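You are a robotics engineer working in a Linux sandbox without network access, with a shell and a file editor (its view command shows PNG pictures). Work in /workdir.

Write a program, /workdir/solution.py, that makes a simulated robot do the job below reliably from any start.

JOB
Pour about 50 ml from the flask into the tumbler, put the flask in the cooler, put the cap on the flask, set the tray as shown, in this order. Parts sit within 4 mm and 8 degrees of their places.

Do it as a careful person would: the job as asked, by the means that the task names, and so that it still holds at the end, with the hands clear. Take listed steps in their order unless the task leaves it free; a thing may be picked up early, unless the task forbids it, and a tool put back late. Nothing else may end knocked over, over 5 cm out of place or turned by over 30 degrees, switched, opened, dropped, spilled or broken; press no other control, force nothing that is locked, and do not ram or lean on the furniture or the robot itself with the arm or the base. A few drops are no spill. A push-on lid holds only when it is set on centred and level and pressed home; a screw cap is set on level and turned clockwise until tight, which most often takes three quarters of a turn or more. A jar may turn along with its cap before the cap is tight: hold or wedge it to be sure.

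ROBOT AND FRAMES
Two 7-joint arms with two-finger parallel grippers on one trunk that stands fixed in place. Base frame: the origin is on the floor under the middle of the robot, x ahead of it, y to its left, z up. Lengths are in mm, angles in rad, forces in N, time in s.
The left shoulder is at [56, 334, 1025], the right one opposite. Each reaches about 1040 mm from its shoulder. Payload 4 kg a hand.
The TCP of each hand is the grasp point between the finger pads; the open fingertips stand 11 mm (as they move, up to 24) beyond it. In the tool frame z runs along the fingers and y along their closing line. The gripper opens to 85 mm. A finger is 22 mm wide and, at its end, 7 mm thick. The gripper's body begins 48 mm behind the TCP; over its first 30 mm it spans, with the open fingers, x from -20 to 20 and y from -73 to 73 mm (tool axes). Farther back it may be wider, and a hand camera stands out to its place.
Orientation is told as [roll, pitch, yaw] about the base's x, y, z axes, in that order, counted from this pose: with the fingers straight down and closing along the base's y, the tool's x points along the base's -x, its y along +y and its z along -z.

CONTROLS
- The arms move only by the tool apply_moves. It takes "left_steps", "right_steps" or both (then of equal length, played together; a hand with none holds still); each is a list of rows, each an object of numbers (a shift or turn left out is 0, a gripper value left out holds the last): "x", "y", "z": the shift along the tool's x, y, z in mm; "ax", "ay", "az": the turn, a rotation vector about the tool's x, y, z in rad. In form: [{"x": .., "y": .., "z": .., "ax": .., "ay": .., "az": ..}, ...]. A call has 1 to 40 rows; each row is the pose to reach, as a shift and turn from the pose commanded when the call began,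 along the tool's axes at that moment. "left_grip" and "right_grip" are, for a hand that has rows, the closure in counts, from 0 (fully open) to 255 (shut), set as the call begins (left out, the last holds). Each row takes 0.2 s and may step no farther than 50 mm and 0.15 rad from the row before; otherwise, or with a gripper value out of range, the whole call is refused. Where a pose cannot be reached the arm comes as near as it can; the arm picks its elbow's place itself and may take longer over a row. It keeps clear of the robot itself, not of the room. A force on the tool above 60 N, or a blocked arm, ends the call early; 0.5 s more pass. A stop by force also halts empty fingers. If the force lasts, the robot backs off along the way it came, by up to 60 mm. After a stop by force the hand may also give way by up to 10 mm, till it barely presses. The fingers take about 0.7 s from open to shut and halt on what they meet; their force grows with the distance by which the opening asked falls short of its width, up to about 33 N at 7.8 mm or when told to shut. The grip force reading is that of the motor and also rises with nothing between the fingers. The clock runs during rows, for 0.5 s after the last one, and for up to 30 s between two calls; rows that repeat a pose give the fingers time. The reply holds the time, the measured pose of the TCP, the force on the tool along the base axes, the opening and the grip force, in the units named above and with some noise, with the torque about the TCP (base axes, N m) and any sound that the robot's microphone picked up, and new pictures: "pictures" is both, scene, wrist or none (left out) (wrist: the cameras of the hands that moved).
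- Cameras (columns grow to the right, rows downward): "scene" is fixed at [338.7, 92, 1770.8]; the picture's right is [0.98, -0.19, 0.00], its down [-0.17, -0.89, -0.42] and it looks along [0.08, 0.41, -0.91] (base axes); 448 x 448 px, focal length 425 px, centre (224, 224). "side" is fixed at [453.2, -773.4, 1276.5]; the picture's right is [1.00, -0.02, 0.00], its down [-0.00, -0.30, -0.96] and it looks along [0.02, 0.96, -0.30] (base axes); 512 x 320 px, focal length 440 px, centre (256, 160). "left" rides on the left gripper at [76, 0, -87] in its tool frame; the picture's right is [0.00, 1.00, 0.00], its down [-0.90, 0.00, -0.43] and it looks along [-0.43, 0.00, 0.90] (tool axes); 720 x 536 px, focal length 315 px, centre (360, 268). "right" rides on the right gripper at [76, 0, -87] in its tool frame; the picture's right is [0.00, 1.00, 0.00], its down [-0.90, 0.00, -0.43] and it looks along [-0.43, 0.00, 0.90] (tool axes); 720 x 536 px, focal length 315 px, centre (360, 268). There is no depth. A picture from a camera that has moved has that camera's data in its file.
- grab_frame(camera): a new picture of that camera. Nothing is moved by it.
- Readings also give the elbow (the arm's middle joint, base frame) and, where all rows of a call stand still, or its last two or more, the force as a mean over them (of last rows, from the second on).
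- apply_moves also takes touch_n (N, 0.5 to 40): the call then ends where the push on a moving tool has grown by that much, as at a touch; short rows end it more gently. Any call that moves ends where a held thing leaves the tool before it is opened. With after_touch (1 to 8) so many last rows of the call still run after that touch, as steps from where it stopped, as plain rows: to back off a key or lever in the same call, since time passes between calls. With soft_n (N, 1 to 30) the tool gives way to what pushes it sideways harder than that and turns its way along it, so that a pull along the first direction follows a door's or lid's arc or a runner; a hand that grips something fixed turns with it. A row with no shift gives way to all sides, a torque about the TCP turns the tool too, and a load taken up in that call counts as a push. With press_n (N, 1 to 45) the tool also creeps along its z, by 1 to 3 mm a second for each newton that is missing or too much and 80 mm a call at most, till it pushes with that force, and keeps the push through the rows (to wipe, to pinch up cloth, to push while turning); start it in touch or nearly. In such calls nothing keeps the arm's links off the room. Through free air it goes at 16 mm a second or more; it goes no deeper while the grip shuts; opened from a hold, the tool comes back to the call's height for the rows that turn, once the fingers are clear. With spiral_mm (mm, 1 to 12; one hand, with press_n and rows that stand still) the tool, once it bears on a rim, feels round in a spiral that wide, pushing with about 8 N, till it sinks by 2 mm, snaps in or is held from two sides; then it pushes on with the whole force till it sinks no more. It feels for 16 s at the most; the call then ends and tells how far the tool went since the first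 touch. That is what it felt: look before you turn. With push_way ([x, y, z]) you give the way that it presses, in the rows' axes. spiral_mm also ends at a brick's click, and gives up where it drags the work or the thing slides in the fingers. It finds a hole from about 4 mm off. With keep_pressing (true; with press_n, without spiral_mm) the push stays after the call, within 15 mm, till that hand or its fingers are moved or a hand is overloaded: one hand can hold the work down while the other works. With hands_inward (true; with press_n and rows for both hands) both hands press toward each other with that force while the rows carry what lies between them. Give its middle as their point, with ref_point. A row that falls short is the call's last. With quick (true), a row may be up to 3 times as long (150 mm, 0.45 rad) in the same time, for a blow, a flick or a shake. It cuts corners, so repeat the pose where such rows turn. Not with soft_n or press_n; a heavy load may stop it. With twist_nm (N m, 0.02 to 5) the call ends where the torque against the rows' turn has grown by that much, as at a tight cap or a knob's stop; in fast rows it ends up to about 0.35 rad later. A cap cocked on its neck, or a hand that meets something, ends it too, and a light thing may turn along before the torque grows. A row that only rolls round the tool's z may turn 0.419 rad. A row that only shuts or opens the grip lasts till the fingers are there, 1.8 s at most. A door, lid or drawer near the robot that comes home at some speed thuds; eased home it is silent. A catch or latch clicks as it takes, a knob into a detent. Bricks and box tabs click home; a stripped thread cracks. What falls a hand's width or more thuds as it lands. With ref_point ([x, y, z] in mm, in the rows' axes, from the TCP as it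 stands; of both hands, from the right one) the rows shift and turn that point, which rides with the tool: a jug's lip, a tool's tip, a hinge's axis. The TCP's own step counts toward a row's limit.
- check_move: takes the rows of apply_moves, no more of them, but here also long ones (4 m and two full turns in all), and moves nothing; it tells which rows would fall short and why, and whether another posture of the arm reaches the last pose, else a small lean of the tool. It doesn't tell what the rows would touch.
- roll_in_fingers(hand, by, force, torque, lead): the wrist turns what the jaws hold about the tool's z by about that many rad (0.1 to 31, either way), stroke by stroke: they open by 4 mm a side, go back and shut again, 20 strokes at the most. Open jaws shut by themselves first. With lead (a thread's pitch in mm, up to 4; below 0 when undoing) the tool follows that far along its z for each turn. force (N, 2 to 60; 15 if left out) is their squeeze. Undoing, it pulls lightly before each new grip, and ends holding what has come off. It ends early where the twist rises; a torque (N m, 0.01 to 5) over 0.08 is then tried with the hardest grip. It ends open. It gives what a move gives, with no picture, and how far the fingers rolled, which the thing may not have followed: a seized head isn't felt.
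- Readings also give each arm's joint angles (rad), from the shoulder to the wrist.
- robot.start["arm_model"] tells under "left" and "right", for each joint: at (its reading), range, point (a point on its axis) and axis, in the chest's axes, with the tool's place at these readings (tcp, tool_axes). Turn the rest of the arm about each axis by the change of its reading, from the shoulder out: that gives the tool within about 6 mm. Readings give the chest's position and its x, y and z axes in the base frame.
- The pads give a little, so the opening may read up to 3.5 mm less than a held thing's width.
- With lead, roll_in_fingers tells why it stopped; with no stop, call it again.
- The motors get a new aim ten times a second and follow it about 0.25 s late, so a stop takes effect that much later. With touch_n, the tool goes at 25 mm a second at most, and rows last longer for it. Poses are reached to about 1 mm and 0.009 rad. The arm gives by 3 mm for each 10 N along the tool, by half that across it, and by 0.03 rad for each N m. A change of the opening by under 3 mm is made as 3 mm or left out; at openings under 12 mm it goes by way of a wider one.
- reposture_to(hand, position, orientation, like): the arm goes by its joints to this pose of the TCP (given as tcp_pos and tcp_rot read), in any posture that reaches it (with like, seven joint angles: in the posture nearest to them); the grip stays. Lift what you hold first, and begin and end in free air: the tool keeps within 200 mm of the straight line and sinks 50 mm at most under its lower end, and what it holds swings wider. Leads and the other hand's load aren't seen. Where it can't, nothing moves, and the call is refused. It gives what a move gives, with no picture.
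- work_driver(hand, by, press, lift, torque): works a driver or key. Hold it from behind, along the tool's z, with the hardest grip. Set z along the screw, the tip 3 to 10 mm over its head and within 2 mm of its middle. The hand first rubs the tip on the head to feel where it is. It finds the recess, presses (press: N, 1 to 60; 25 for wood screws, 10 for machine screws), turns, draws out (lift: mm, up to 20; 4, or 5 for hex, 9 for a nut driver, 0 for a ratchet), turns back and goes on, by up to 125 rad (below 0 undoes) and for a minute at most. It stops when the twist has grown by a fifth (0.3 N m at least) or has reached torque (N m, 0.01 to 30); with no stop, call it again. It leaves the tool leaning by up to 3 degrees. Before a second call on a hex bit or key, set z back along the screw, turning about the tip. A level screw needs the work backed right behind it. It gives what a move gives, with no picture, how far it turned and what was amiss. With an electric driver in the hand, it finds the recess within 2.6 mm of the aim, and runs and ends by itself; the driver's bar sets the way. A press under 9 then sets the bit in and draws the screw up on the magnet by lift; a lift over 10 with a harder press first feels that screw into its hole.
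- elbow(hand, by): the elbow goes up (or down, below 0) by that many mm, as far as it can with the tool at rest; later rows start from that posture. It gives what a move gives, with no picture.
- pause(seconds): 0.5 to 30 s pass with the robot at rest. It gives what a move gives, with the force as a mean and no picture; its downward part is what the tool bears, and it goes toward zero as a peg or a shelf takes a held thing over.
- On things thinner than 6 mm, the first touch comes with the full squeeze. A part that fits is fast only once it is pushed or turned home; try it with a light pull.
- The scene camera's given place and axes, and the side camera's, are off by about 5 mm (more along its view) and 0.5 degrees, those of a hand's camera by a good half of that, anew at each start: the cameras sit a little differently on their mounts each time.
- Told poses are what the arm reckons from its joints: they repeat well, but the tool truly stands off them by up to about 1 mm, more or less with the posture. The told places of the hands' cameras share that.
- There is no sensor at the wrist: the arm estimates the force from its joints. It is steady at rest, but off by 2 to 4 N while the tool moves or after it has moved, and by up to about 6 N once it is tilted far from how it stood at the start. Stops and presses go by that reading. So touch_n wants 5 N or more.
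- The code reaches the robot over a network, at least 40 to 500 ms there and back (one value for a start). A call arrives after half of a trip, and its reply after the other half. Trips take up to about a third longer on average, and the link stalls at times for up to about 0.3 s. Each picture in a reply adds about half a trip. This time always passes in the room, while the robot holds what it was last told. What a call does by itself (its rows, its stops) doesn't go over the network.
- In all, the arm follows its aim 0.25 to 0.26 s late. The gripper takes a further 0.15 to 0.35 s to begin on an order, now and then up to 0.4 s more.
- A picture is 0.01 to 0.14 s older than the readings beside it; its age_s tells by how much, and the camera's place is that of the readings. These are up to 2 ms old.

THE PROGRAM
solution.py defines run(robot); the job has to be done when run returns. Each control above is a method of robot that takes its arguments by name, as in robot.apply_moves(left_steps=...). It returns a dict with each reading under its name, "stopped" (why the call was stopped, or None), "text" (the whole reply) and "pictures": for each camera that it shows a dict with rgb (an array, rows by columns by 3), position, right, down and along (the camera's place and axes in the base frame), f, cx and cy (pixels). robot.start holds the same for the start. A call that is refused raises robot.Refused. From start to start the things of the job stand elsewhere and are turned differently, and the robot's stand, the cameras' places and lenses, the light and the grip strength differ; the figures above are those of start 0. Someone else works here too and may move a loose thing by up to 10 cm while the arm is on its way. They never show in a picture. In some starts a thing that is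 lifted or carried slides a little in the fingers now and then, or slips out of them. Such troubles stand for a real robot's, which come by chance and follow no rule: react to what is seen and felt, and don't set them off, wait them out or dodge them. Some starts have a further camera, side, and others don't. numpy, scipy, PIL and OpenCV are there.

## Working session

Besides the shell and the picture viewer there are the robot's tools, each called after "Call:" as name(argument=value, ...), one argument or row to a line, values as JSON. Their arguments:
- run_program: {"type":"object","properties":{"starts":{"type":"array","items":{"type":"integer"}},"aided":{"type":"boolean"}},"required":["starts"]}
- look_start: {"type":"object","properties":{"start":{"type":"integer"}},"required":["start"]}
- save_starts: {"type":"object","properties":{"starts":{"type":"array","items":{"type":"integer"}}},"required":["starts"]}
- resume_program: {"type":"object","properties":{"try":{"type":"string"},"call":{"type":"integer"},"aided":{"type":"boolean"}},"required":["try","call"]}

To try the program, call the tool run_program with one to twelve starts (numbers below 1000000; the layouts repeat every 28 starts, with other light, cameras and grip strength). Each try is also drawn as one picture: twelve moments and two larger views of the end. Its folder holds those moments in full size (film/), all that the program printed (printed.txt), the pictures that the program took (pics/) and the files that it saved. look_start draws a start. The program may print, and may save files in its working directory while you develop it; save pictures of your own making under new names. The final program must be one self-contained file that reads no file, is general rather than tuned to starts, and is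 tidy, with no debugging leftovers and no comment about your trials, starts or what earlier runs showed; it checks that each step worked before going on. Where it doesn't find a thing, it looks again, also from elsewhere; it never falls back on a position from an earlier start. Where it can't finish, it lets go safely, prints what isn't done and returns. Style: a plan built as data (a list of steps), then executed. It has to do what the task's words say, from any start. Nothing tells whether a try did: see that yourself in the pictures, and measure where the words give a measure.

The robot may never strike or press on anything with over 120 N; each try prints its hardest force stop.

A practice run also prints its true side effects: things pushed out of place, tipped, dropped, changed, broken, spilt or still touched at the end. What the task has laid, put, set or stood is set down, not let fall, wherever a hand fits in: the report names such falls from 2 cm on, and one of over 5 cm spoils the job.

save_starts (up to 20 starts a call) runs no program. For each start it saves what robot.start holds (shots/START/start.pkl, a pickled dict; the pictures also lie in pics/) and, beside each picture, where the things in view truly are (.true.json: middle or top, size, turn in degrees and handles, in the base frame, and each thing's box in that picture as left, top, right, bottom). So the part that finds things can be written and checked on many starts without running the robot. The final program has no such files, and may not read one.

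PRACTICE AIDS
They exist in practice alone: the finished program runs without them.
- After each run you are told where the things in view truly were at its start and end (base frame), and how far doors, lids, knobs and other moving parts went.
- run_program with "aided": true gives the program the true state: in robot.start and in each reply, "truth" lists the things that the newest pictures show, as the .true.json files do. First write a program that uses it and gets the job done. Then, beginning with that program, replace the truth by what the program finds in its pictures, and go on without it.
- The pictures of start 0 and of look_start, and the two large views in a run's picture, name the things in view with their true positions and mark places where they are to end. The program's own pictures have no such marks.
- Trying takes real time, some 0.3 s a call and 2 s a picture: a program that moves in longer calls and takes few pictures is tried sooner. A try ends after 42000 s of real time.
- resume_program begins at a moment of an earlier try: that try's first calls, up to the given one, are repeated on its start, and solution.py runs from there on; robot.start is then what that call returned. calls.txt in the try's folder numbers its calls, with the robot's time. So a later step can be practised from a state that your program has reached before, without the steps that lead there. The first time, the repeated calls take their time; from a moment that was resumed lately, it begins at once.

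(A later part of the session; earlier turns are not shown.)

```bash
cd /workdir && cat src/g_job.py src/z_plan.py
```

```text
# ---------------------------------------------------------------- handling the things

class Put(NamedTuple):
    """A thing goes to `at` on the tray, on an earlier step's thing or on the table.

    It passes a rim that high with that much play. One that then stands `proud` of its place is pressed home.
    """
    name: str
    kind: str
    on: str
    at: tuple
    rim: float
    play: float
    proud: float = 0.0

    @property
    def approach(self):
        """How high above its place the thing arrives; on the way to the table it clears whatever is low."""
        return 85.0 if self.on == "table" else self.rim + SLIDE + 6


class Grip(NamedTuple):
    """How a kind of thing is held: its width, and how high above its foot the fingertips are.

    One that lies on its side is held by one of its pinches, each a height and a width.
    The hand arrives higher by `hover` where a taller thing stands in the same block.
    """
    width: float
    tip: float
    pinches: tuple = ()
    leans: tuple = (0.0, 0.2, 0.35, 0.5, 0.7, 0.9, 1.1)
    rolls: tuple = (0.0,)
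    faces: int = 0
    hover: float = 0.0


GRIPS = {"flask": Grip(50.0, 56.5, (), (0.785, 0.65, 0.92), faces=4),
         "cap": Grip(36.8, 4.0, ((11, 36.8), (6, 36.8))),
         "saucer": Grip(57.4, 7.0, ((12, 57.4), (5, 57.4))),
         "cup": Grip(53.5, 48.0),
         "tumbler": Grip(53.2, 48.0),
         "pot": Grip(57.0, 14.0, ((26, 57.0),)),
         "lid": Grip(17.2, 15.0, ((25, 17.2), (10, 57.2))),
         "picks": Grip(27.0, 20.0, ((30, 27.0),)),
         "stirrer": Grip(12.2, 87.0, ((97, 12.2), (72, 6.5), (55, 6.5)), hover=65.0),
         "handle": Grip(20.6, 154.0, ((165, 20.6),), (0.0, 0.2, 0.35), (-0.3, 0.3), 2)}
# Where a thing is tried while it lands on its seat's rim, in units of the seat's play.
PROBES = [side * radius * np.array([np.cos(a), np.sin(a), 0])
          for radius, count in ((0, 1), (1.1, 3), (0, 1), (2.2, 4), (3.4, 1), (0, 1))
          for a in np.arange(count) * np.pi / count for side in (1, -1)]
# How far a held thing may have slid down unseen.
SLIDE = 15.0
# For a thing that sits well: the least support of its lines, and how far it may seem to stand aside and to lean.
LEEWAY = {"picks": (0.55, 3.5, 0.1), "stirrer": (0.3, 7.0, 0.15), "flask": (0.3, 7.0, 0.15)}


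def headroom(body):
    """How far the hand has to back off from its grasp to be clear of the thing."""
    return body.height - GRIPS[body.kind].tip + 14


def fits(held, opening):
    """Whether shut fingers stand as far apart as they do on that thing."""
    return abs(opening - held.span + 1.5) < min(4, held.span / 2)


def headings(kind, pose):
    faces = GRIPS[kind].faces
    return yaw_of(pose) + np.pi / 2 + np.arange(faces or 24) * 2 * np.pi / (faces or 24)


def grasp_pose(kind, pose, heading, lean, roll):
    grip, base = GRIPS[kind], pose @ upright(0, 0, 0, -yaw_of(pose))
    if kind == "handle":
        hand = base @ hand_pose((0, 0, 165), heading, 0.0, roll) @ frame(rot=(0, lean, 0))
        return hand @ frame((0, 0, 165 - grip.tip - fingertip(grip.width)))
    height = grip.tip + fingertip(grip.width) * np.cos(lean) + 11 * np.sin(lean)
    return base @ hand_pose((0, 0, height), heading, lean)


def grasps(body):
    """Yield (cost, width, poses of the hand) for the ways to hold a thing: from its top, or across it as it lies."""
    grip, tilt = GRIPS[body.kind], tilt_of(body.pose)
    for lean, roll in itertools.product(grip.leans, grip.rolls) if tilt < 1.0 else ():
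        yield (1.2 * abs(lean - grip.leans[0]), grip.width,
               [grasp_pose(body.kind, body.pose, heading, lean, roll) for heading in headings(body.kind, body.pose)])
    axis = body.pose[:3, 1 if body.kind == "handle" else 2]
    along = np.arctan2(axis[1], axis[0])
    sides = [[along], [along + np.pi]] if axis[2] > -0.98 else [headings(body.kind, body.pose)]
    for (height, width), inset, lean, roll, side in itertools.product(
            grip.pinches if tilt > 0.3 else (), (9, 6, 3.5, 2.2), np.arange(-5, 6) * 0.17, (0, 0.2, -0.2), sides):
        pinch = apply(body.pose, (0, 0, height))
        back = frame((np.sign(lean) * (11 - inset), 0, inset - fingertip(width)))
        yield ((9 - inset) / 6 + abs(roll) + abs(width - grip.width) / 10, width,
               [turned(hand_pose(pinch, heading, lean), axis * roll, pinch) @ back for heading in side])


def gripped(body, hand, width):
    """The body in the tool frame, once the pads have centred it and lie flat on it."""
    pose = inverse(hand) @ (upright(*body.pos, heading_of(hand)) if body.kind == "flask" else body.pose)
    pinch = apply(pose, (0, 0, GRIPS[body.kind].tip + 11))
    if body.kind == "handle":
        pose = turned(pose, np.cross(pose[:3, 1], unit(pose[:3, 1] * (1, 0, 1))), pinch)
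    return Body(body.kind, body.parts, shifted(pose, (0, -pinch[1], 0)), width)


def seating_pose(held, place, heading):
    """The hand's pose, about that way round, that stands the held thing upright on the place."""
    yaw = heading - heading_of(inverse(held.pose))
    faces = GRIPS[held.kind].faces
    if faces:
        yaw = yaw_of(place) + np.round((yaw - yaw_of(place)) * faces / (2 * np.pi)) * 2 * np.pi / faces
    return upright(*place[:3, 3], yaw) @ inverse(held.pose)


def hidden_share(points, pose, bodies):
    """How much of the points the bodies hide from the hand's camera."""
    return np.any([body.hides(points, apply(pose, CAMERA), 2.0) for body in bodies], axis=0).mean()


class Handler(Scene):
    """Picking up, setting down and pressing home."""

    def ranked(self, arm, options, points, obstacles, sights):
        """Yield the options, each a list of poses, as (cost, poses): least strain, crowding and hiding first."""
        waiting = sorted(((max(map(arm.strain, poses)) + 0.1 * abs(arm.twist(poses[0])), poses) for poses in options),
                         key=first)
        costed = []
        for effort, poses in [option for option in waiting if option[0] < np.inf] + [(99.0, None)]:
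            costed.sort(key=first)
            while costed and costed[0][0] <= effort:
                yield costed.pop(0)
            if poses and clearance(poses, points, ()) > 0.5:
                shaft = [raised(poses[0], height) for height in range(50, 180, 25)]
                cost = effort + crowding(poses + shaft, points, obstacles)
                if cost < np.inf:
                    costed.append((cost + 2 * sum(hidden_share(sights, pose, obstacles) for pose in poses[:2]), poses))

    def cheapest(self, *arguments):
        return next(self.ranked(*arguments), (np.inf, None))

    def plan_seating(self, arm, held, step, *without):
        place = self.place(step)
        poses = (seating_pose(held, place, heading) for heading in headings(held.kind, place))
        options = [[raised(pose, step.rim + 5), pose, raised(pose, step.approach + 14)] for pose in poses]
        return self.cheapest(arm, options, arm.bulk(held.span + 8), self.obstacles(*without),
                             apply(raised(place, step.rim + 3), held.skin(20.0)))

    def plan_laying(self, arm, held, spots, *without):
        """The cost of the best way to lay the held thing on its side on one of the spots, and the hand's poses."""
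        options = []
        for heading, lean in itertools.product(np.arange(12) * np.pi / 6, np.arange(-0.8, 1.1, 0.14)):
            body = held.at(hand_pose((0, 0, 0), heading, lean) @ held.pose)
            if 1.4 < tilt_of(body.pose) < 1.6:
                foot = (*body.middle[:2], apply(body.pose, body.skin())[:, 2].min())
                options += [[hand_pose(spot - foot + UP * up, heading, lean) for up in (0, 60)] for spot in spots]
        return self.cheapest(arm, options, arm.bulk(held.span + 8), self.obstacles(*without), spots)

    def plan_grasp(self, body, later_cost):
        """The arm, width, grasp and pose above it that best suit both the taking and what follows, if any."""
        rise, best = headroom(body) + GRIPS[body.kind].hover * stands(body), (np.inf, None)
        for (cost, width, poses), arm in itertools.product(sorted(grasps(body), key=first), self.workers):
            if cost < best[0]:
                options = [[pose, raised(pose, rise), raised(pose, rise / 2)] for pose in poses]
                taking, poses = self.cheapest(arm, options, arm.bulk(width + 12), self.obstacles(body),
                                              apply(body.pose, body.skin(20.0)))
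                cost += taking
            if cost < best[0]:
                best = min(best, (cost + later_cost(arm, gripped(body, poses[0], width)), (arm, width, *poses[:2])),
                           key=first)
        return best[1]

    def check_hold(self, arm):
        if not fits(arm.held, arm.opening):
            raise Trouble(f"the {arm.held.kind} is not in the fingers")

    def watch(self, arm, over_tray=False):
        """A picture, and by it where the held thing sits in the fingers now."""
        self.check_hold(arm)
        view = arm.view()
        hand = view.hand.pose
        body = arm.held.at(hand @ arm.held.pose)
        if over_tray:
            self.refit_tray(view, body)
        tip = GRIPS[body.kind].tip
        pinch = apply(body.pose, (0, 0, min(tip + 15, (tip + body.height) / 2)))
        across = unit(np.cross(hand[:3, 1], body.pose[:3, 2]))
        axes = np.c_[across, np.cross(body.pose[:3, 2], across), body.pose[:3, 2]]
        if body.kind == "flask":
            body = track_flask(body, view, axes, pinch)
        else:
            body = track(body, view, axes, pinch, hand @ arm.taken, arm.doubt)
        arm.held.pose = inverse(hand) @ body.pose
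        return view

    def take(self, kind, later_cost):
        """Pick up the loose thing of that kind that is nearest to the tray; gives the arm."""
        for attempt in range(5):
            body, least = self.nearest(kind), 0.38 - 0.05 * attempt
            plan = self.plan_grasp(body, functools.partial(later_cost, body))
            if not plan:
                raise Trouble(f"no hand can get at the {kind}")
            (arm, width, grasp, above), planned = plan, body.pose
            self.go(arm, above, width + 12, [grasp])
            if not self.confirm(body, [arm.view()], 8.0, least):
                self.find_again(body)
            elif gap(planned, body.pose) < 4:
                grasp = body.pose @ inverse(planned) @ grasp
                arm.move(raised(grasp, above[2, 3] - grasp[2, 3]))
                if arm.move(grasp, 5.0, touch_n=8) and self.close_on(arm, body, width, least):
                    return arm
                arm.rise(above[2, 3] - arm.aim[2, 3])
                if not stands(body):
                    self.find_again(body)
        raise Trouble(f"the {kind} could not be grasped")

    def close_on(self, arm, body, width, least):
        """Grip the thing if it is still between the fingers, and lift it clear."""
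        expected = body.pose
        seen = body.kind == "flask" or self.confirm(body, [arm.view()], least=least)
        if not seen or gap(expected, body.pose) >= 3:
            return False
        held = gripped(body, arm.pose, width)
        arm.grip(0.0)
        if not fits(held, arm.opening):
            arm.grip(width + 12)
            return False
        self.loose.remove(body)
        arm.held, arm.taken, arm.pickup, arm.doubt = held, held.pose, arm.pose, 1.0 if stands(body) else 2.5
        self.source = body.pose if stands(body) else self.source
        low = clearance([raised(body.pose, 18)], body.skin(), self.things()) > 8
        arm.rise(18 if low else 45, 8.0)
        self.watch(arm)
        return True

    def place(self, step):
        base = {"tray": self.tray, "table": self.table, **self.seated}[step.on]
        return upright(*base.pos, yaw_of(base.pose)) @ upright(*step.at)

    def standing_off(self, arm, step):
        """How far the held thing's foot is above its place."""
        return apply(arm.pose, arm.held.pos)[2] - self.place(step)[2, 3]

    def seat(self, arm, step):
        """Lower the held thing into its seat; where it lands on the rim, look again and try a little aside."""
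        poses = self.plan_seating(arm, arm.held, step)[1]
        if poses is None:
            raise Trouble(f"the {step.kind} cannot be brought to its place")
        heading = heading_of(poses[0])

        def over(height, probe=(0, 0, 0)):
            aside = apply(upright(0, 0, 0, heading), probe) * step.play
            return raised(seating_pose(arm.held, shifted(self.place(step), aside), heading), height)

        self.go(arm, over(step.approach), then=[over(0)])
        self.watch(arm, step.on != "table")
        arm.move(over(self.standing_off(arm, step)), 5.0)
        if not arm.move(over(step.rim + 4), 3.0, touch_n=6):
            arm.rise(5, 5.0)
        highest = step.rim
        well_in = 0.7 * min(step.rim, 27) if step.rim > 10 and not step.proud else 0.0
        for probe in PROBES:
            self.watch(arm, step.on != "table")
            arm.move(over(self.standing_off(arm, step), probe), 5.0)
            arm.state["sounds"] = ""
            arm.move(over(-8.0, probe), 1.5, touch_n=6)
            height = self.standing_off(arm, step)
            if height > step.proud + 2 and not -4 < height - highest < 2:
                arm.move(over(-8.0, probe), 1.5, touch_n=11)
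            self.watch(arm)
            height = self.standing_off(arm, step)
            highest = np.clip(height, highest, step.rim + 8)
            if height < max(highest - step.rim + min(step.proud + 3, (step.proud + step.rim) / 2), well_in):
                return
            arm.rise(max(highest - height, min(step.rim, SLIDE)) + 3, 5.0)
        raise Trouble(f"the {step.kind} does not go into its seat")

    def release(self, arm):
        """Let go and rise clear; gives the thing as it was left."""
        held, arm.held = arm.held, None
        body = held.at(arm.pose @ held.pose)
        arm.grip(held.span + 8)
        away = UP if abs(arm.aim[2, 1]) < 0.5 else -arm.aim[:3, 2]
        arm.move(shifted(arm.aim, away * headroom(body)))
        return body

    def fetch(self, step):
        """The arm that holds the step's thing, after picking it up if need be."""
        def later_cost(body, arm, held):
            return self.plan_seating(arm, held, step, body)[0]

        if self.holder():
            return self.holder()
        body = self.nearest(step.kind)
        if tilt_of(body.pose) > 1.0 and not self.plan_grasp(body, functools.partial(later_cost, body)):
            self.lay_anew(body)
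        return self.take(step.kind, later_cost)

    def lay_anew(self, body):
        """Lay a thing on its side on a free spot; for one that is upside down or so hemmed in that no hold suits."""
        spots = np.array([spot[:3, 3] for _, spot in sorted(self.free_spots(body), key=first)[:24:4]])
        arm = self.take(body.kind, lambda body, arm, held: self.plan_laying(arm, held, spots, body)[0])
        poses = self.plan_laying(arm, arm.held, spots)[1]
        if poses is None:
            raise Trouble(f"the {body.kind} cannot be turned")
        self.go(arm, poses[1], then=poses[:1])
        arm.move(raised(poses[0], 10), 8.0)
        arm.move(raised(poses[0], -12), 1.5, touch_n=6)
        body = self.release(arm)
        arm.rise(45)
        self.find_fallen(body.kind, body.middle)

    def put(self, step):
        if step.name not in self.seated:
            arm = self.fetch(step)
            self.seat(arm, step)
            body = self.release(arm)
            self.seated[step.name] = body.at(upright(*self.place(step)[:3, 3] + UP * step.proud, yaw_of(body.pose)))
        body = self.seated[step.name]
        arm = min(self.workers, key=lambda arm: gap(arm.pose, body.pose))
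        if not (self.press(arm, step) if step.proud else self.inspect(arm, step)):
            self.loose.append(self.seated.pop(step.name))
            raise Trouble(f"the {step.kind} does not sit in its place")

    def inspect(self, arm, step):
        """Whether the step's thing sits straight in its place; if one picture cannot tell, two more are taken."""
        body, views = self.seated[step.name], [arm.view()]
        least, limit, lean = LEEWAY.get(body.kind, (0.55, 3.5, 0.055))
        self.refit_tray(views[0])
        for turns in ((), (0.9, -0.9)):
            views += [self.look(body.middle, 230, self.ahead + turn, slant=0.6) for turn in turns]
            self.confirm(body, views, least=min(least, 0.5))
            found, backing = fit(body, views, (2.5, 2.5, 1.5, 0.08, 0.08, 0), self.things(body),
                                 pivot=body.middle, reach=6.0)
            if backing > least:
                break
        off = np.linalg.norm(found.middle - body.at(self.place(step)).middle)
        if backing > least and off < limit and tilt_of(found.pose) < lean:
            return True
        body.pose = found.pose
        return False

    def set_aside(self, kind, pose):
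        """Stand a thing of that kind at a pose off the tray."""
        at = inverse(self.table.pose) @ pose
        step = Put("", kind, "table", (*at[:3, 3], yaw_of(at)), 27 if kind in ("stirrer", "handle") else 6, 0.8)
        arm = self.fetch(step)
        self.seat(arm, step)
        body = self.release(arm)
        self.loose.append(body.at(upright(*body.pos, yaw_of(body.pose))))

    def lay_back(self, arm):
        """Lower the held thing to where it was taken, as it lay there, and let go."""
        self.go(arm, raised(arm.pickup, 45), then=[arm.pickup])
        arm.move(raised(arm.pickup, -3), 3.0, touch_n=6)
        arm.shunned.append(arm.pickup)
        self.loose.append(self.release(arm))

    def free_spots(self, body):
        """(cost, pose) for the spots on the table where the body would stand clear of the other things."""
        spots = [self.table.pose @ upright(x, y, 0) for x in range(-400, 401, 25) for y in range(-175, 131, 25)]
        rooms = [clearance([raised(spot, 3)], body.skin(), self.things(body), 40, False) for spot in spots]
        return [(1 - room / 40 + gap(spot, body.pose) / 1000, spot) for room, spot in zip(rooms, spots) if room > 15]

    def press(self, arm, step):
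        """Press the thing down with the tips of the shut fingers, harder each time; tells whether it snapped home.

        A thing that is not met at its height lies askew or elsewhere, and is not pressed.
        """
        body = self.seated[step.name]
        top = apply(body.pose, (0, 0, body.height))
        for lean in (0.0, 0.15, 0.3, 0.45, 0.6):
            tip = frame((10 if lean else 0, 0, -fingertip(0)))
            options = [[hand_pose(top + UP * height, heading, lean) @ tip for height in (0, 12)]
                       for heading in heading_of(arm.pose) + np.arange(24) * np.pi / 12]
            cost, poses = self.cheapest(arm, options, arm.bulk(0), self.obstacles(body), top[None])
            if cost < 0.7 + lean:
                break
        if poses is None:
            raise Trouble(f"the {step.kind} cannot be pressed")
        arm.grip(0.0)
        self.go(arm, poses[1], then=poses[:1])
        met = not arm.move(raised(poses[0], -14), 2.0, touch_n=6) and -7 < arm.pose[2, 3] - poses[0][2, 3] < 2
        for force in (15, 25, 35, 45) if met else ():
            arm.play([arm.aim] * 8, press_n=force, push_way=(-UP @ arm.aim[:3, :3]).tolist())
            if "snap" in arm.state["sounds"] or gap(arm.pose, poses[0]) > 11:
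                break
        arm.rise(40, 10.0)
        arm.grip(60.0)
        home = "snap" in arm.state["sounds"]
        if home:
            body.pose[2, 3] = self.place(step)[2, 3]
        return home

    def empty_hand(self):
        """Stand a held thing where it stood or on a free spot, or else lay it back; find one that has slipped out."""
        arm = self.holder()
        free = [] if arm.held.kind in dict(IN_BLOCK) else sorted(self.free_spots(arm.held.at(self.source)), key=first)
        for spot in [self.source, self.source] + [spot for _, spot in free[:12:3]]:
            if not fits(arm.held, arm.opening):
                lost, arm.held = arm.held, None
                arm.grip(0.0)
                arm.rise(60)
                return self.find_fallen(lost.kind, arm.pose[:3, 3])
            with contextlib.suppress(Trouble):
                self.set_aside(arm.held.kind, spot)
            if not arm.held:
                return None
        return self.lay_back(arm)

    def recover(self):
        """After a trouble: empty the hand, and see where everything is now."""
        if self.holder():
            self.empty_hand()
        self.review()

    def withdraw(self):
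        """Stand down what is held, and take the empty hands away."""
            if self.holder():
                self.empty_hand()
        for arm in self.arms:
            if arm.held:
                print(f"The {arm.held.kind} stays in the {arm.name} hand: it could not be stood down safely.")
            elif gap(arm.pose, arm.home) > 20:
                    self.rest(arm)


# ---------------------------------------------------------------- the plan

class Survey(NamedTuple):
    """The tray, the table and all the things are found."""
    name: str


class Pour(NamedTuple):
    """That many ml go from the flask into the tumbler; the flask stays in the hand for the step `then`."""
    name: str
    ml: float
    then: Put


COOLING = Put("flask in the cooler", "flask", "tray", (*SEATS["cooler"], FLOOR), 32, 2.5)
PLAN = [
    Survey("finding the things"),
    Pour("juice into the tumbler", 50.0, COOLING),
    COOLING,
    Put("cap on the flask", "cap", "flask in the cooler", (0, 0, 124.6), 14, 0.7, 3.5),
    Put("far saucer", "saucer", "tray", (*SEATS["far saucer"], FLOOR), 5, 1.1),
    Put("near saucer", "saucer", "tray", (*SEATS["near saucer"], FLOOR), 5, 1.1),
    Put("cup on the far saucer", "cup", "far saucer", (0, 0, 12), 4, 2.0),
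    Put("tumbler on the near saucer", "tumbler", "near saucer", (0, 0, 12), 4, 2.0),
    Put("plum pot", "pot", "tray", (*SEATS["pot"], FLOOR), 5, 1.2),
    Put("lid on the pot", "lid", "plum pot", (0, 0, 31.0), 5.5, 0.7, 3.0),
    Put("toothpick pot", "picks", "tray", (*SEATS["picks"], FLOOR), 12, 0.8),
    Put("far stirrer", "stirrer", "tray", (*SEATS["far tube"], FLOOR), 28, 0.7),
    Put("near stirrer", "stirrer", "tray", (*SEATS["near tube"], FLOOR), 28, 0.7),
    Put("handle", "handle", "tray", (0, 0, FLOOR), 18, 0.7, 3.5),
]
ACTIONS = {Survey: lambda job, step: job.survey(), Pour: Job.pour, Put: Job.put}
ATTEMPTS = 6


def carry_out(job, step):
    """Do a step; after a trouble plan it another way, or start it afresh from what is seen."""
    afresh = False
    for attempt in range(1, ATTEMPTS + 1):
        try:
            if afresh:
                job.recover()
            return ACTIONS[type(step)](job, step)
        except Exception as trouble:
            if attempt == ATTEMPTS:
                raise
            print(f"{step.name}: {trouble}; trying again")
            afresh = not isinstance(step, Survey) and (not isinstance(trouble, NoWay) or attempt % 2 == 0)


def run(robot):
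    job, left = Job(robot), list(PLAN)
    try:
        while left:
            carry_out(job, left[0])
            del left[0]
    except Exception as trouble:
        print(f"Stopped: {trouble}. Not done: {', '.join(step.name for step in left)}.")
    job.withdraw()
```

```bash
cd /workdir && cat t_flip.py && cat src/*.py t_dbg.py t_run.py t_say.py t_flip.py > solution.py && python -c "import ast;ast.parse(open('solution.py').read())" && cat t_run.py t_say.py | head -80
```

```text
_put=Handler.put; FLIPPED=set()
def put(self,step):
    if step.name in ('cap on the flask','far saucer','lid on the pot') and step.name not in FLIPPED:
        FLIPPED.add(step.name)
        def opts(arm,held,*without):
            spots=[s[:3,3] for _,s in sorted(self.free_spots(held.at(self.tray.pose)),key=first)[:24:4]]
            O=[[hand_pose(s+UP*up,h,-1.0) for up in (62,110)] for s in spots for h in np.arange(12)*np.pi/6]
            return self.cheapest(arm,O,arm.bulk(held.span+8),self.obstacles(*without),np.array(spots))
        arm=self.take(step.kind,lambda body,arm,held: opts(arm,held,body)[0] if tilt_of(hand_pose((0,0,0),0,-1.)@held.pose)>2.0 else np.inf)
        P=opts(arm,arm.held)[1]; self.go(arm,P[1],then=P[:1]); arm.move(P[0]); arm.grip(85.); arm.grip(85.)
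        print('flip',step.name,len(LOG)); raise Trouble('flipped')
    return _put(self,step)
ACTIONS[Put]=_loud(put)
_ff=Scene.find_fallen
def find_fallen(self,kind,near):
    b=_ff(self,kind,near); T=[t for t in LOG[-1]['truth'] or () if {'picks':'toothpick','pot':'plum'}.get(kind,kind) in t['name']]
    t=min(T,key=lambda t:np.linalg.norm(b.middle-t['centre'])) if T else None
    print('  found',kind,len(LOG),b.middle.round().tolist(),round(np.degrees(tilt_of(b.pose))),t and (t['centre'],t['tilt'])); return b
Scene.find_fallen=find_fallen
_run=run
_init=Job.__init__
def __init__(self,robot): _init(self,robot); JOB[0]=self
Job.__init__=__init__
_co=carry_out
def carry_out(job,step):
    n=len(LOG); _co(job,step); OUT.append('%s %d'%(step.name[:9],len(LOG)-n)+(' %.1f'%np.linalg.norm((job.seated[step.name].pos-job.place(step)[:3,3])[:2]) if step.name in job.seated else ''))
OUT=[]
def run(robot):
    try: _run(robot)
    finally: save(); print(' | '.join(OUT))
_ins=Handler.inspect
def inspect(self,arm,step):
    n=len(VIEWS); r=_ins(self,arm,step)
    if len(VIEWS)>n+1 or not r:
        F=[f for f in FITS if f['by']=='inspect' and f['views'][0]==n]; b=self.seated[step.name]
        print('  insp',step.name,r,n,['%.2f %.1f %.1f'%(f['s'],np.linalg.norm(b.at(f['after']).middle-b.at(self.place(step)).middle),np.degrees(tilt_of(f['after']))) for f in F])
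    return r
Handler.inspect=inspect

_ji=juice_in
def juice_in(t,v):
    m=_ji(t,v); OUT.append('ml%.0f'%m); return m
```

```bash
cd /workdir && cat src/e_motion.py
```

```text
# ---------------------------------------------------------------- moving the arms

UPPER_ARM, FOREARM = 421.0, 314.0
NEAREST, FARTHEST, STEEPEST = 285.0, 712.0, 0.22
CAMERA = np.array([76.0, 0.0, -87.0])
GAZE = np.array([-0.24, 0.0, 0.97])
LEVELS = (0, 60, 100, 130, 160, 200, 240, 290, 340, 400)
SLANTS = [UP] + [np.array([np.cos(a) * run, np.sin(a) * run, 1])
                 for run in (0.2, 0.6) for a in np.arange(8) * np.pi / 4]
WIDE = 10


class Trouble(Exception):
    """A step cannot go on as it was planned."""


class NoWay(Trouble):
    """A move was ruled out before it began; the step may be planned another way."""


def hand_pose(pos, heading, lean, roll=0.0):
    """Camera side toward `heading`, fingers leaning that way by `lean` and sideways by `roll`."""
    return frame(pos, Rotation.from_euler("ZYX", [heading, -lean, np.pi + roll]).as_matrix())


def heading_of(pose):
    return np.arctan2(pose[1, 0] + pose[0, 1], pose[0, 0] - pose[1, 1])


def reach_band(height):
    """Least and greatest level distance of the wrist from the shoulder; the upper arm never stands upright."""
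    over_elbow = height - UPPER_ARM * np.cos(STEEPEST)
    past_elbow, near, far = np.sqrt(np.maximum(
        np.square([FOREARM, NEAREST, FARTHEST]) - np.square([over_elbow, height, height]), 0))
    return max(UPPER_ARM * np.sin(STEEPEST) + past_elbow, near), far


def blend(a, b, t, turn=None):
    """The pose part way from a to b, turning about the vertical by `turn` in all."""
    turn = wrap(heading_of(b) - heading_of(a)) if turn is None else turn
    rest = rotvec_of(a.T @ frame(rot=-UP * turn) @ b)
    rot = frame(rot=UP * turn * t) @ frame(rot=a[:3, :3]) @ frame(rot=rest * t)
    return frame(a[:3, 3] + (b[:3, 3] - a[:3, 3]) * t, rot[:3, :3])


def stride(a, b, step, swing):
    """How many rows it takes from a to b."""
    return max(gap(a, b) / step, np.linalg.norm(rotvec_of(a.T @ b)) / swing)


def paced(poses, step, swing, ease=0):
    """Evenly timed poses along a chain of poses, easing in and out over `ease` rows."""
    lengths = np.r_[0, np.cumsum([stride(a, b, step, swing) + 1e-6 for a, b in zip(poses, poses[1:])])]
    for count in itertools.count(max(1, int(np.ceil(lengths[-1])))):
        speed = np.minimum(1, np.minimum(np.arange(1, count + 1), np.arange(count, 0, -1)) / (ease + 1))
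        if speed.sum() >= lengths[-1]:
            break
    out = []
    for s in np.cumsum(speed) / speed.sum() * lengths[-1]:
        i = min(np.searchsorted(lengths, s) - 1, len(poses) - 2)
        out.append(blend(poses[i], poses[i + 1], (s - lengths[i]) / (lengths[i + 1] - lengths[i])))
    return out


def clearance(poses, points, bodies, cap=15.0, table=True):
    """The least distance, up to cap, of points carried through the poses from the bodies and the table."""
    cloud = np.vstack([apply(pose, points) for pose in poses])
    least = min(cap, cloud[:, 2].min() - TABLE) if table else cap
    for body in bodies:
        least = min(least, body.distance(cloud, cap).min())
    return least


def crowding(poses, points, bodies):
    """A cost for each part of the bodies that the points come near; infinite if they all but touch."""
    cloud = np.vstack([apply(pose, points) for pose in poses])
    cost = 0.0
    for body in bodies:
        local = unapply(body.pose, cloud)
        for part in body.parts:
            near = local[((local - part.middle) ** 2).sum(1) < (part.reach + 12) ** 2]
            least = part.distance(near).min(initial=12)
            if least < 1:
                return np.inf
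            cost += 1.5 * (1 - least / 12) ** 2
    return cost


class Arm:
    """One arm: what it can reach, and its moves, grip and camera."""

    def __init__(self, robot, state, name):
        self.robot, self.state, self.name = robot, state, name
        self.model = model = {key: np.array(value, float) for key, value in robot.start["arm_model"][name].items()}
        self.shoulder = model["point"][1] + robot.start["chest position"]
        self.length = np.linalg.norm(model["tcp"] - model["point"][5])
        self.home_joints = np.r_[0.5 * np.sign(self.shoulder[1] * model["axis"][0, 2]), 0.33, 0, 1.2, 0, 1.61, 0]
        self.home = self.pose_at(self.home_joints)
        self.aim = self.pose
        self.camera = Camera()
        self.held = self.taken = self.pickup = self.doubt = None
        self.shunned = []

    @property
    def pose(self):
        return tool_pose(self.state, self.name)

    @property
    def opening(self):
        return self.state[self.name + "_grip_width"]

    @property
    def joints(self):
        return np.array(self.state[self.name + "_joint angles"])

    @property
    def flipped(self):
        return self.joints[5] < 0 or abs(self.joints[4]) > 2.4

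    @property
    def wound(self):
        """Whether the joints have left the posture that the reckoning of reach counts on."""
        return self.flipped or self.joints[1] < 0 or abs(self.joints[2]) > 1.6

    def pose_at(self, joints):
        pose = frame(self.model["tcp"], self.model["tool_axes"].T)
        links = zip(self.model["point"], self.model["axis"], joints - self.model["at"])
        for point, axis, change in reversed(list(links)):
            pose = turned(pose, axis * change, point)
        return shifted(pose, self.shoulder - self.model["point"][1])

    def wrist(self, pose):
        return pose[:3, 3] - self.length * pose[:3, 2] - self.shoulder

    def bearing(self, pose):
        wrist = self.wrist(pose)
        return np.arctan2(wrist[1], wrist[0])

    def elbow(self, pose):
        """The elbow's highest place for a pose, from the shoulder."""
        wrist = self.wrist(pose)
        d = np.linalg.norm(wrist)
        cosine = np.clip((UPPER_ARM ** 2 + d ** 2 - FOREARM ** 2) / (2 * UPPER_ARM * d), -1, 1)
        return UPPER_ARM * (wrist / d * cosine + unit(UP - wrist * wrist[2] / d ** 2) * np.sqrt(1 - cosine ** 2))

    def twist(self, pose):
        """The heading counted from the arm's own direction: about what the wrist joints have to turn."""
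        return wrap(heading_of(pose) - self.bearing(pose))

    def strain(self, pose):
        """0 for a pose well within reach, 1 near a limit, 3 in the small reserve beyond it, and else infinite."""
        wrist = self.wrist(pose)
        flat = np.linalg.norm(wrist[:2])
        low, high = reach_band(wrist[2])
        if not low - 8 <= flat <= high + 8 or any(stride(pose, other, 15, 0.3) < 1 for other in self.shunned):
            return np.inf
        bend = np.arccos(np.clip(unit(wrist - self.elbow(pose)) @ pose[:3, 2], -1, 1))
        twist, bearing = abs(self.twist(pose)), abs(self.bearing(pose))
        excess = max(bend - 2.0, twist - 2.85, bearing - 2.3)
        if excess > 0 or not low <= flat <= high:
            return 3.0 if excess < 0.04 else np.inf
        return max(0, 1 - (high - flat) / 60, 0.6 - (flat - low) / 80, (bend - 1.55) / 0.4, 0.7 - 1.5 * bend,
                   (twist - 1.3) / 1.1, (bearing - 1.6) / 0.6)

    def within_reach(self, pose):
        """The pose, moved level toward or away from the shoulder as far as the reach asks."""
        wrist = self.wrist(pose)
        flat = np.linalg.norm(wrist[:2])
        low, high = reach_band(wrist[2])
        return shifted(pose, [*(wrist[:2] / flat * (np.clip(flat, low + 1, high - 1) - flat)), 0])

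    def bulk(self, opening=None, held=None):
        points = hand_skin(round(self.opening if opening is None else opening))
        return points if held is None else np.vstack([points, apply(held.pose, held.skin())])

    def shaft(self, pose, height, points, bodies, berth):
        """A clear chain of poses from this one up to that height, upright if it can be and else slanted; or None."""
        rise = max(0.0, height - pose[2, 3])
        need = min(berth, clearance([pose], points, bodies) - 1)
        for slant in SLANTS if rise > 0.5 and berth < WIDE else SLANTS[:1]:
            bend = shifted(pose, slant * min(rise, 80))
            top = raised(bend, rise - min(rise, 80))
            chain = [pose] + [self.within_reach(way) for way in paced([pose, bend, top], 12, 1)]
            if all(clearance(chain[::every], points, bodies) >= need for every in (5, 1)):
                return chain
        return None

    def routes(self, goal, points, bodies, via):
        """Yield the lowest clear ways to the goal, straight or bent toward `via`; those with a wide berth come first.

        A way is a list of legs (up, across, down), each a chain of poses.
        """
        start = self.aim
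        natural = self.bearing(goal) - self.bearing(start) + self.twist(goal) - self.twist(start)
        turns = [natural] + [natural - np.sign(natural) * 2 * np.pi] * int(self.wound)
        far = stride(start, goal, 10, 0.1) > 1
        need = (20 if self.held else 12) if far else clearance([start, goal], points, bodies) - 1
        for turn, berth, detour in itertools.product(turns, (WIDE, 3), (0.0, 1.0)):
            for level in LEVELS:
                height = max(TABLE + level, goal[2, 3])
                up, down = (self.shaft(pose, height, points, bodies, berth) for pose in (start, goal))
                if up is None or down is None:
                    continue
                count = int(max(abs(turn) / 0.25, stride(up[-1], down[-1], 30, 0.25), 6 * detour)) + 1
                across = [blend(up[-1], down[-1], t, turn) for t in np.linspace(0, 1, count + 1)]
                pull = detour * np.array([*(via - across[count // 2][:3, 3])[:2], 0])
                across = [shifted(pose, pull * np.sin(np.pi * i / count)) for i, pose in enumerate(across)]
                across = across[:1] + [self.within_reach(pose) for pose in paced(across, 12, 0.08)]
                if all(clearance(across[::every], points, bodies, need + 1) >= need for every in (5, 1)):
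                    legs = up, across, down[::-1]
                    yield [leg[1:] for leg in legs if stride(leg[0], leg[len(leg) // 2], 1, 0.01) > 0.5]
                    break

    def call(self, control, **arguments):
        try:
            reply = getattr(self.robot, control)(**arguments)
        except self.robot.Refused as refusal:
            raise Trouble(f"{control} was refused: {refusal}") from refusal
        self.state.update({key: value for key, value in reply.items() if key in self.state})
        self.state["sounds"] += str(reply.get("heard") or "")
        return reply

    def rows(self, poses):
        back = inverse(self.aim)
        return [dict(zip(("x", "y", "z", "ax", "ay", "az"), map(float, (*step[:3, 3], *rotvec_of(step)))))
                for step in (back @ pose for pose in poses)]

    def can_follow(self, poses):
        """Ask the robot whether the arm gets through the poses."""
        reply = self.call("check_move", **{self.name + "_steps": self.rows(poses[::-(len(poses) // 40 + 1)][::-1])})
        return "short" not in reply["text"]

    def play(self, poses, opening=None, **options):
        """One call through the given poses. Rows count from the commanded pose, so that is kept track of."""
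        if opening is not None:
            options[self.name + "_grip"] = int(np.clip(round((85.7 - opening) / 0.337), 0, 255))
        reply = self.call("apply_moves", **{self.name + "_steps": self.rows(poses)}, **options)
        plain = not reply["stopped"] and "press_n" not in options and stride(poses[-1], self.pose, 4, 0.02) < 1
        self.aim = blend(poses[-1], self.pose, min(0.8, 0.2 + gap(self.aim, poses[-1]) / 300) if plain else 1.0)
        return reply

    def follow(self, legs, step=45.0, swing=0.13, ease=1, **options):
        """Go through chains of poses, all but halting at the end of each; gives the last reply."""
        poses = [self.aim]
        for leg in legs:
            poses += paced([poses[-1], *leg], step, swing, ease) + leg[-1:]
        poses = poses[1:] or poses
        while True:
            count = sum(1 for _ in itertools.takewhile(
                lambda pose: np.linalg.norm(rotvec_of(self.aim.T @ pose)) < 2.9, poses[:40]))
            reply = self.play(poses[:count], **options)
            if reply["stopped"] or count == len(poses) or stride(self.aim, poses[count], 50, 0.15) > 1:
                return reply
            poses = poses[count:]

    def move(self, goal, step=20.0, **options):
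        """Go straight to the goal; tells whether nothing stopped the hand."""
        return not self.follow([[goal]], step, 0.06, **options)["stopped"]

    def rise(self, height, step=20.0):
        self.move(raised(self.aim, height), step)

    def grip(self, opening):
        self.play([self.aim], opening)

    def way_home(self, step):
        """Postures that lead home, that far apart; a flipped wrist is made straight and spun back on the way."""
        stops = [self.joints, self.home_joints]
        if self.flipped:
            straight = np.r_[self.home_joints[0], 0.1, 0, 2.0, self.joints[4], 0, self.joints[6]]
            stops[1:1] = straight, straight * (1, 1, 1, 1, 0, 0, 0)
        counts = [int(np.abs((b - a) * (1, 1.5, 1, 1, 0.5, 1, 0.3)).max() / step) + 1 for a, b in zip(stops, stops[1:])]
        return np.vstack([np.linspace(a, b, count + 1)[1:] for a, b, count in zip(stops, stops[1:], counts)])

    def go_home(self):
        for joints in self.way_home(0.9):
            pose = self.pose_at(joints)
            rot = Rotation.from_matrix(pose[:3, :3] @ np.diag([-1.0, 1.0, -1.0])).as_euler("xyz")
            self.call("reposture_to", hand=self.name, position=pose[:3, 3].tolist(), orientation=rot.tolist(),
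                      like=joints.tolist())
            self.aim = self.pose

    def lift_elbow(self):
        sunk = self.shoulder[2] + self.elbow(self.pose)[2] - self.state[self.name + "_elbow"][2]
        if sunk > 30:
            self.call("elbow", hand=self.name, by=float(min(sunk, 400)))
            self.aim = blend(self.aim, self.pose, 0.5)

    def view(self):
        picture = self.call("grab_frame", camera=self.name)["pictures"][self.name]
        return View(picture, self.camera, Body("hand", hand_parts(round(self.opening, 1)), self.pose))

    def vantages(self, spot, distance, heading=None, slant=0.2):
        """(cost, pose) for pictures of a spot from about that far, with the camera about that way round."""
        own = np.arctan2(*(spot - self.shoulder)[1::-1])
        out = []
        for turn, lean in itertools.product(np.arange(-6, 7) * 0.3, (0.0, 0.25, 0.5, 0.75, 1.0)):
            pose = hand_pose((0, 0, 0), own + turn, lean)
            pose = shifted(pose, spot - apply(pose, CAMERA + GAZE * distance))
            near = self.within_reach(pose)
            off = 0.1 * abs(turn) if heading is None else abs(wrap(own + turn - heading))
            awry = (0.4 + slant) * abs(lean - slant)
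            out.append((gap(pose, near) / distance * 5 + self.strain(near) + 0.7 * off + awry, near))
        return out
```

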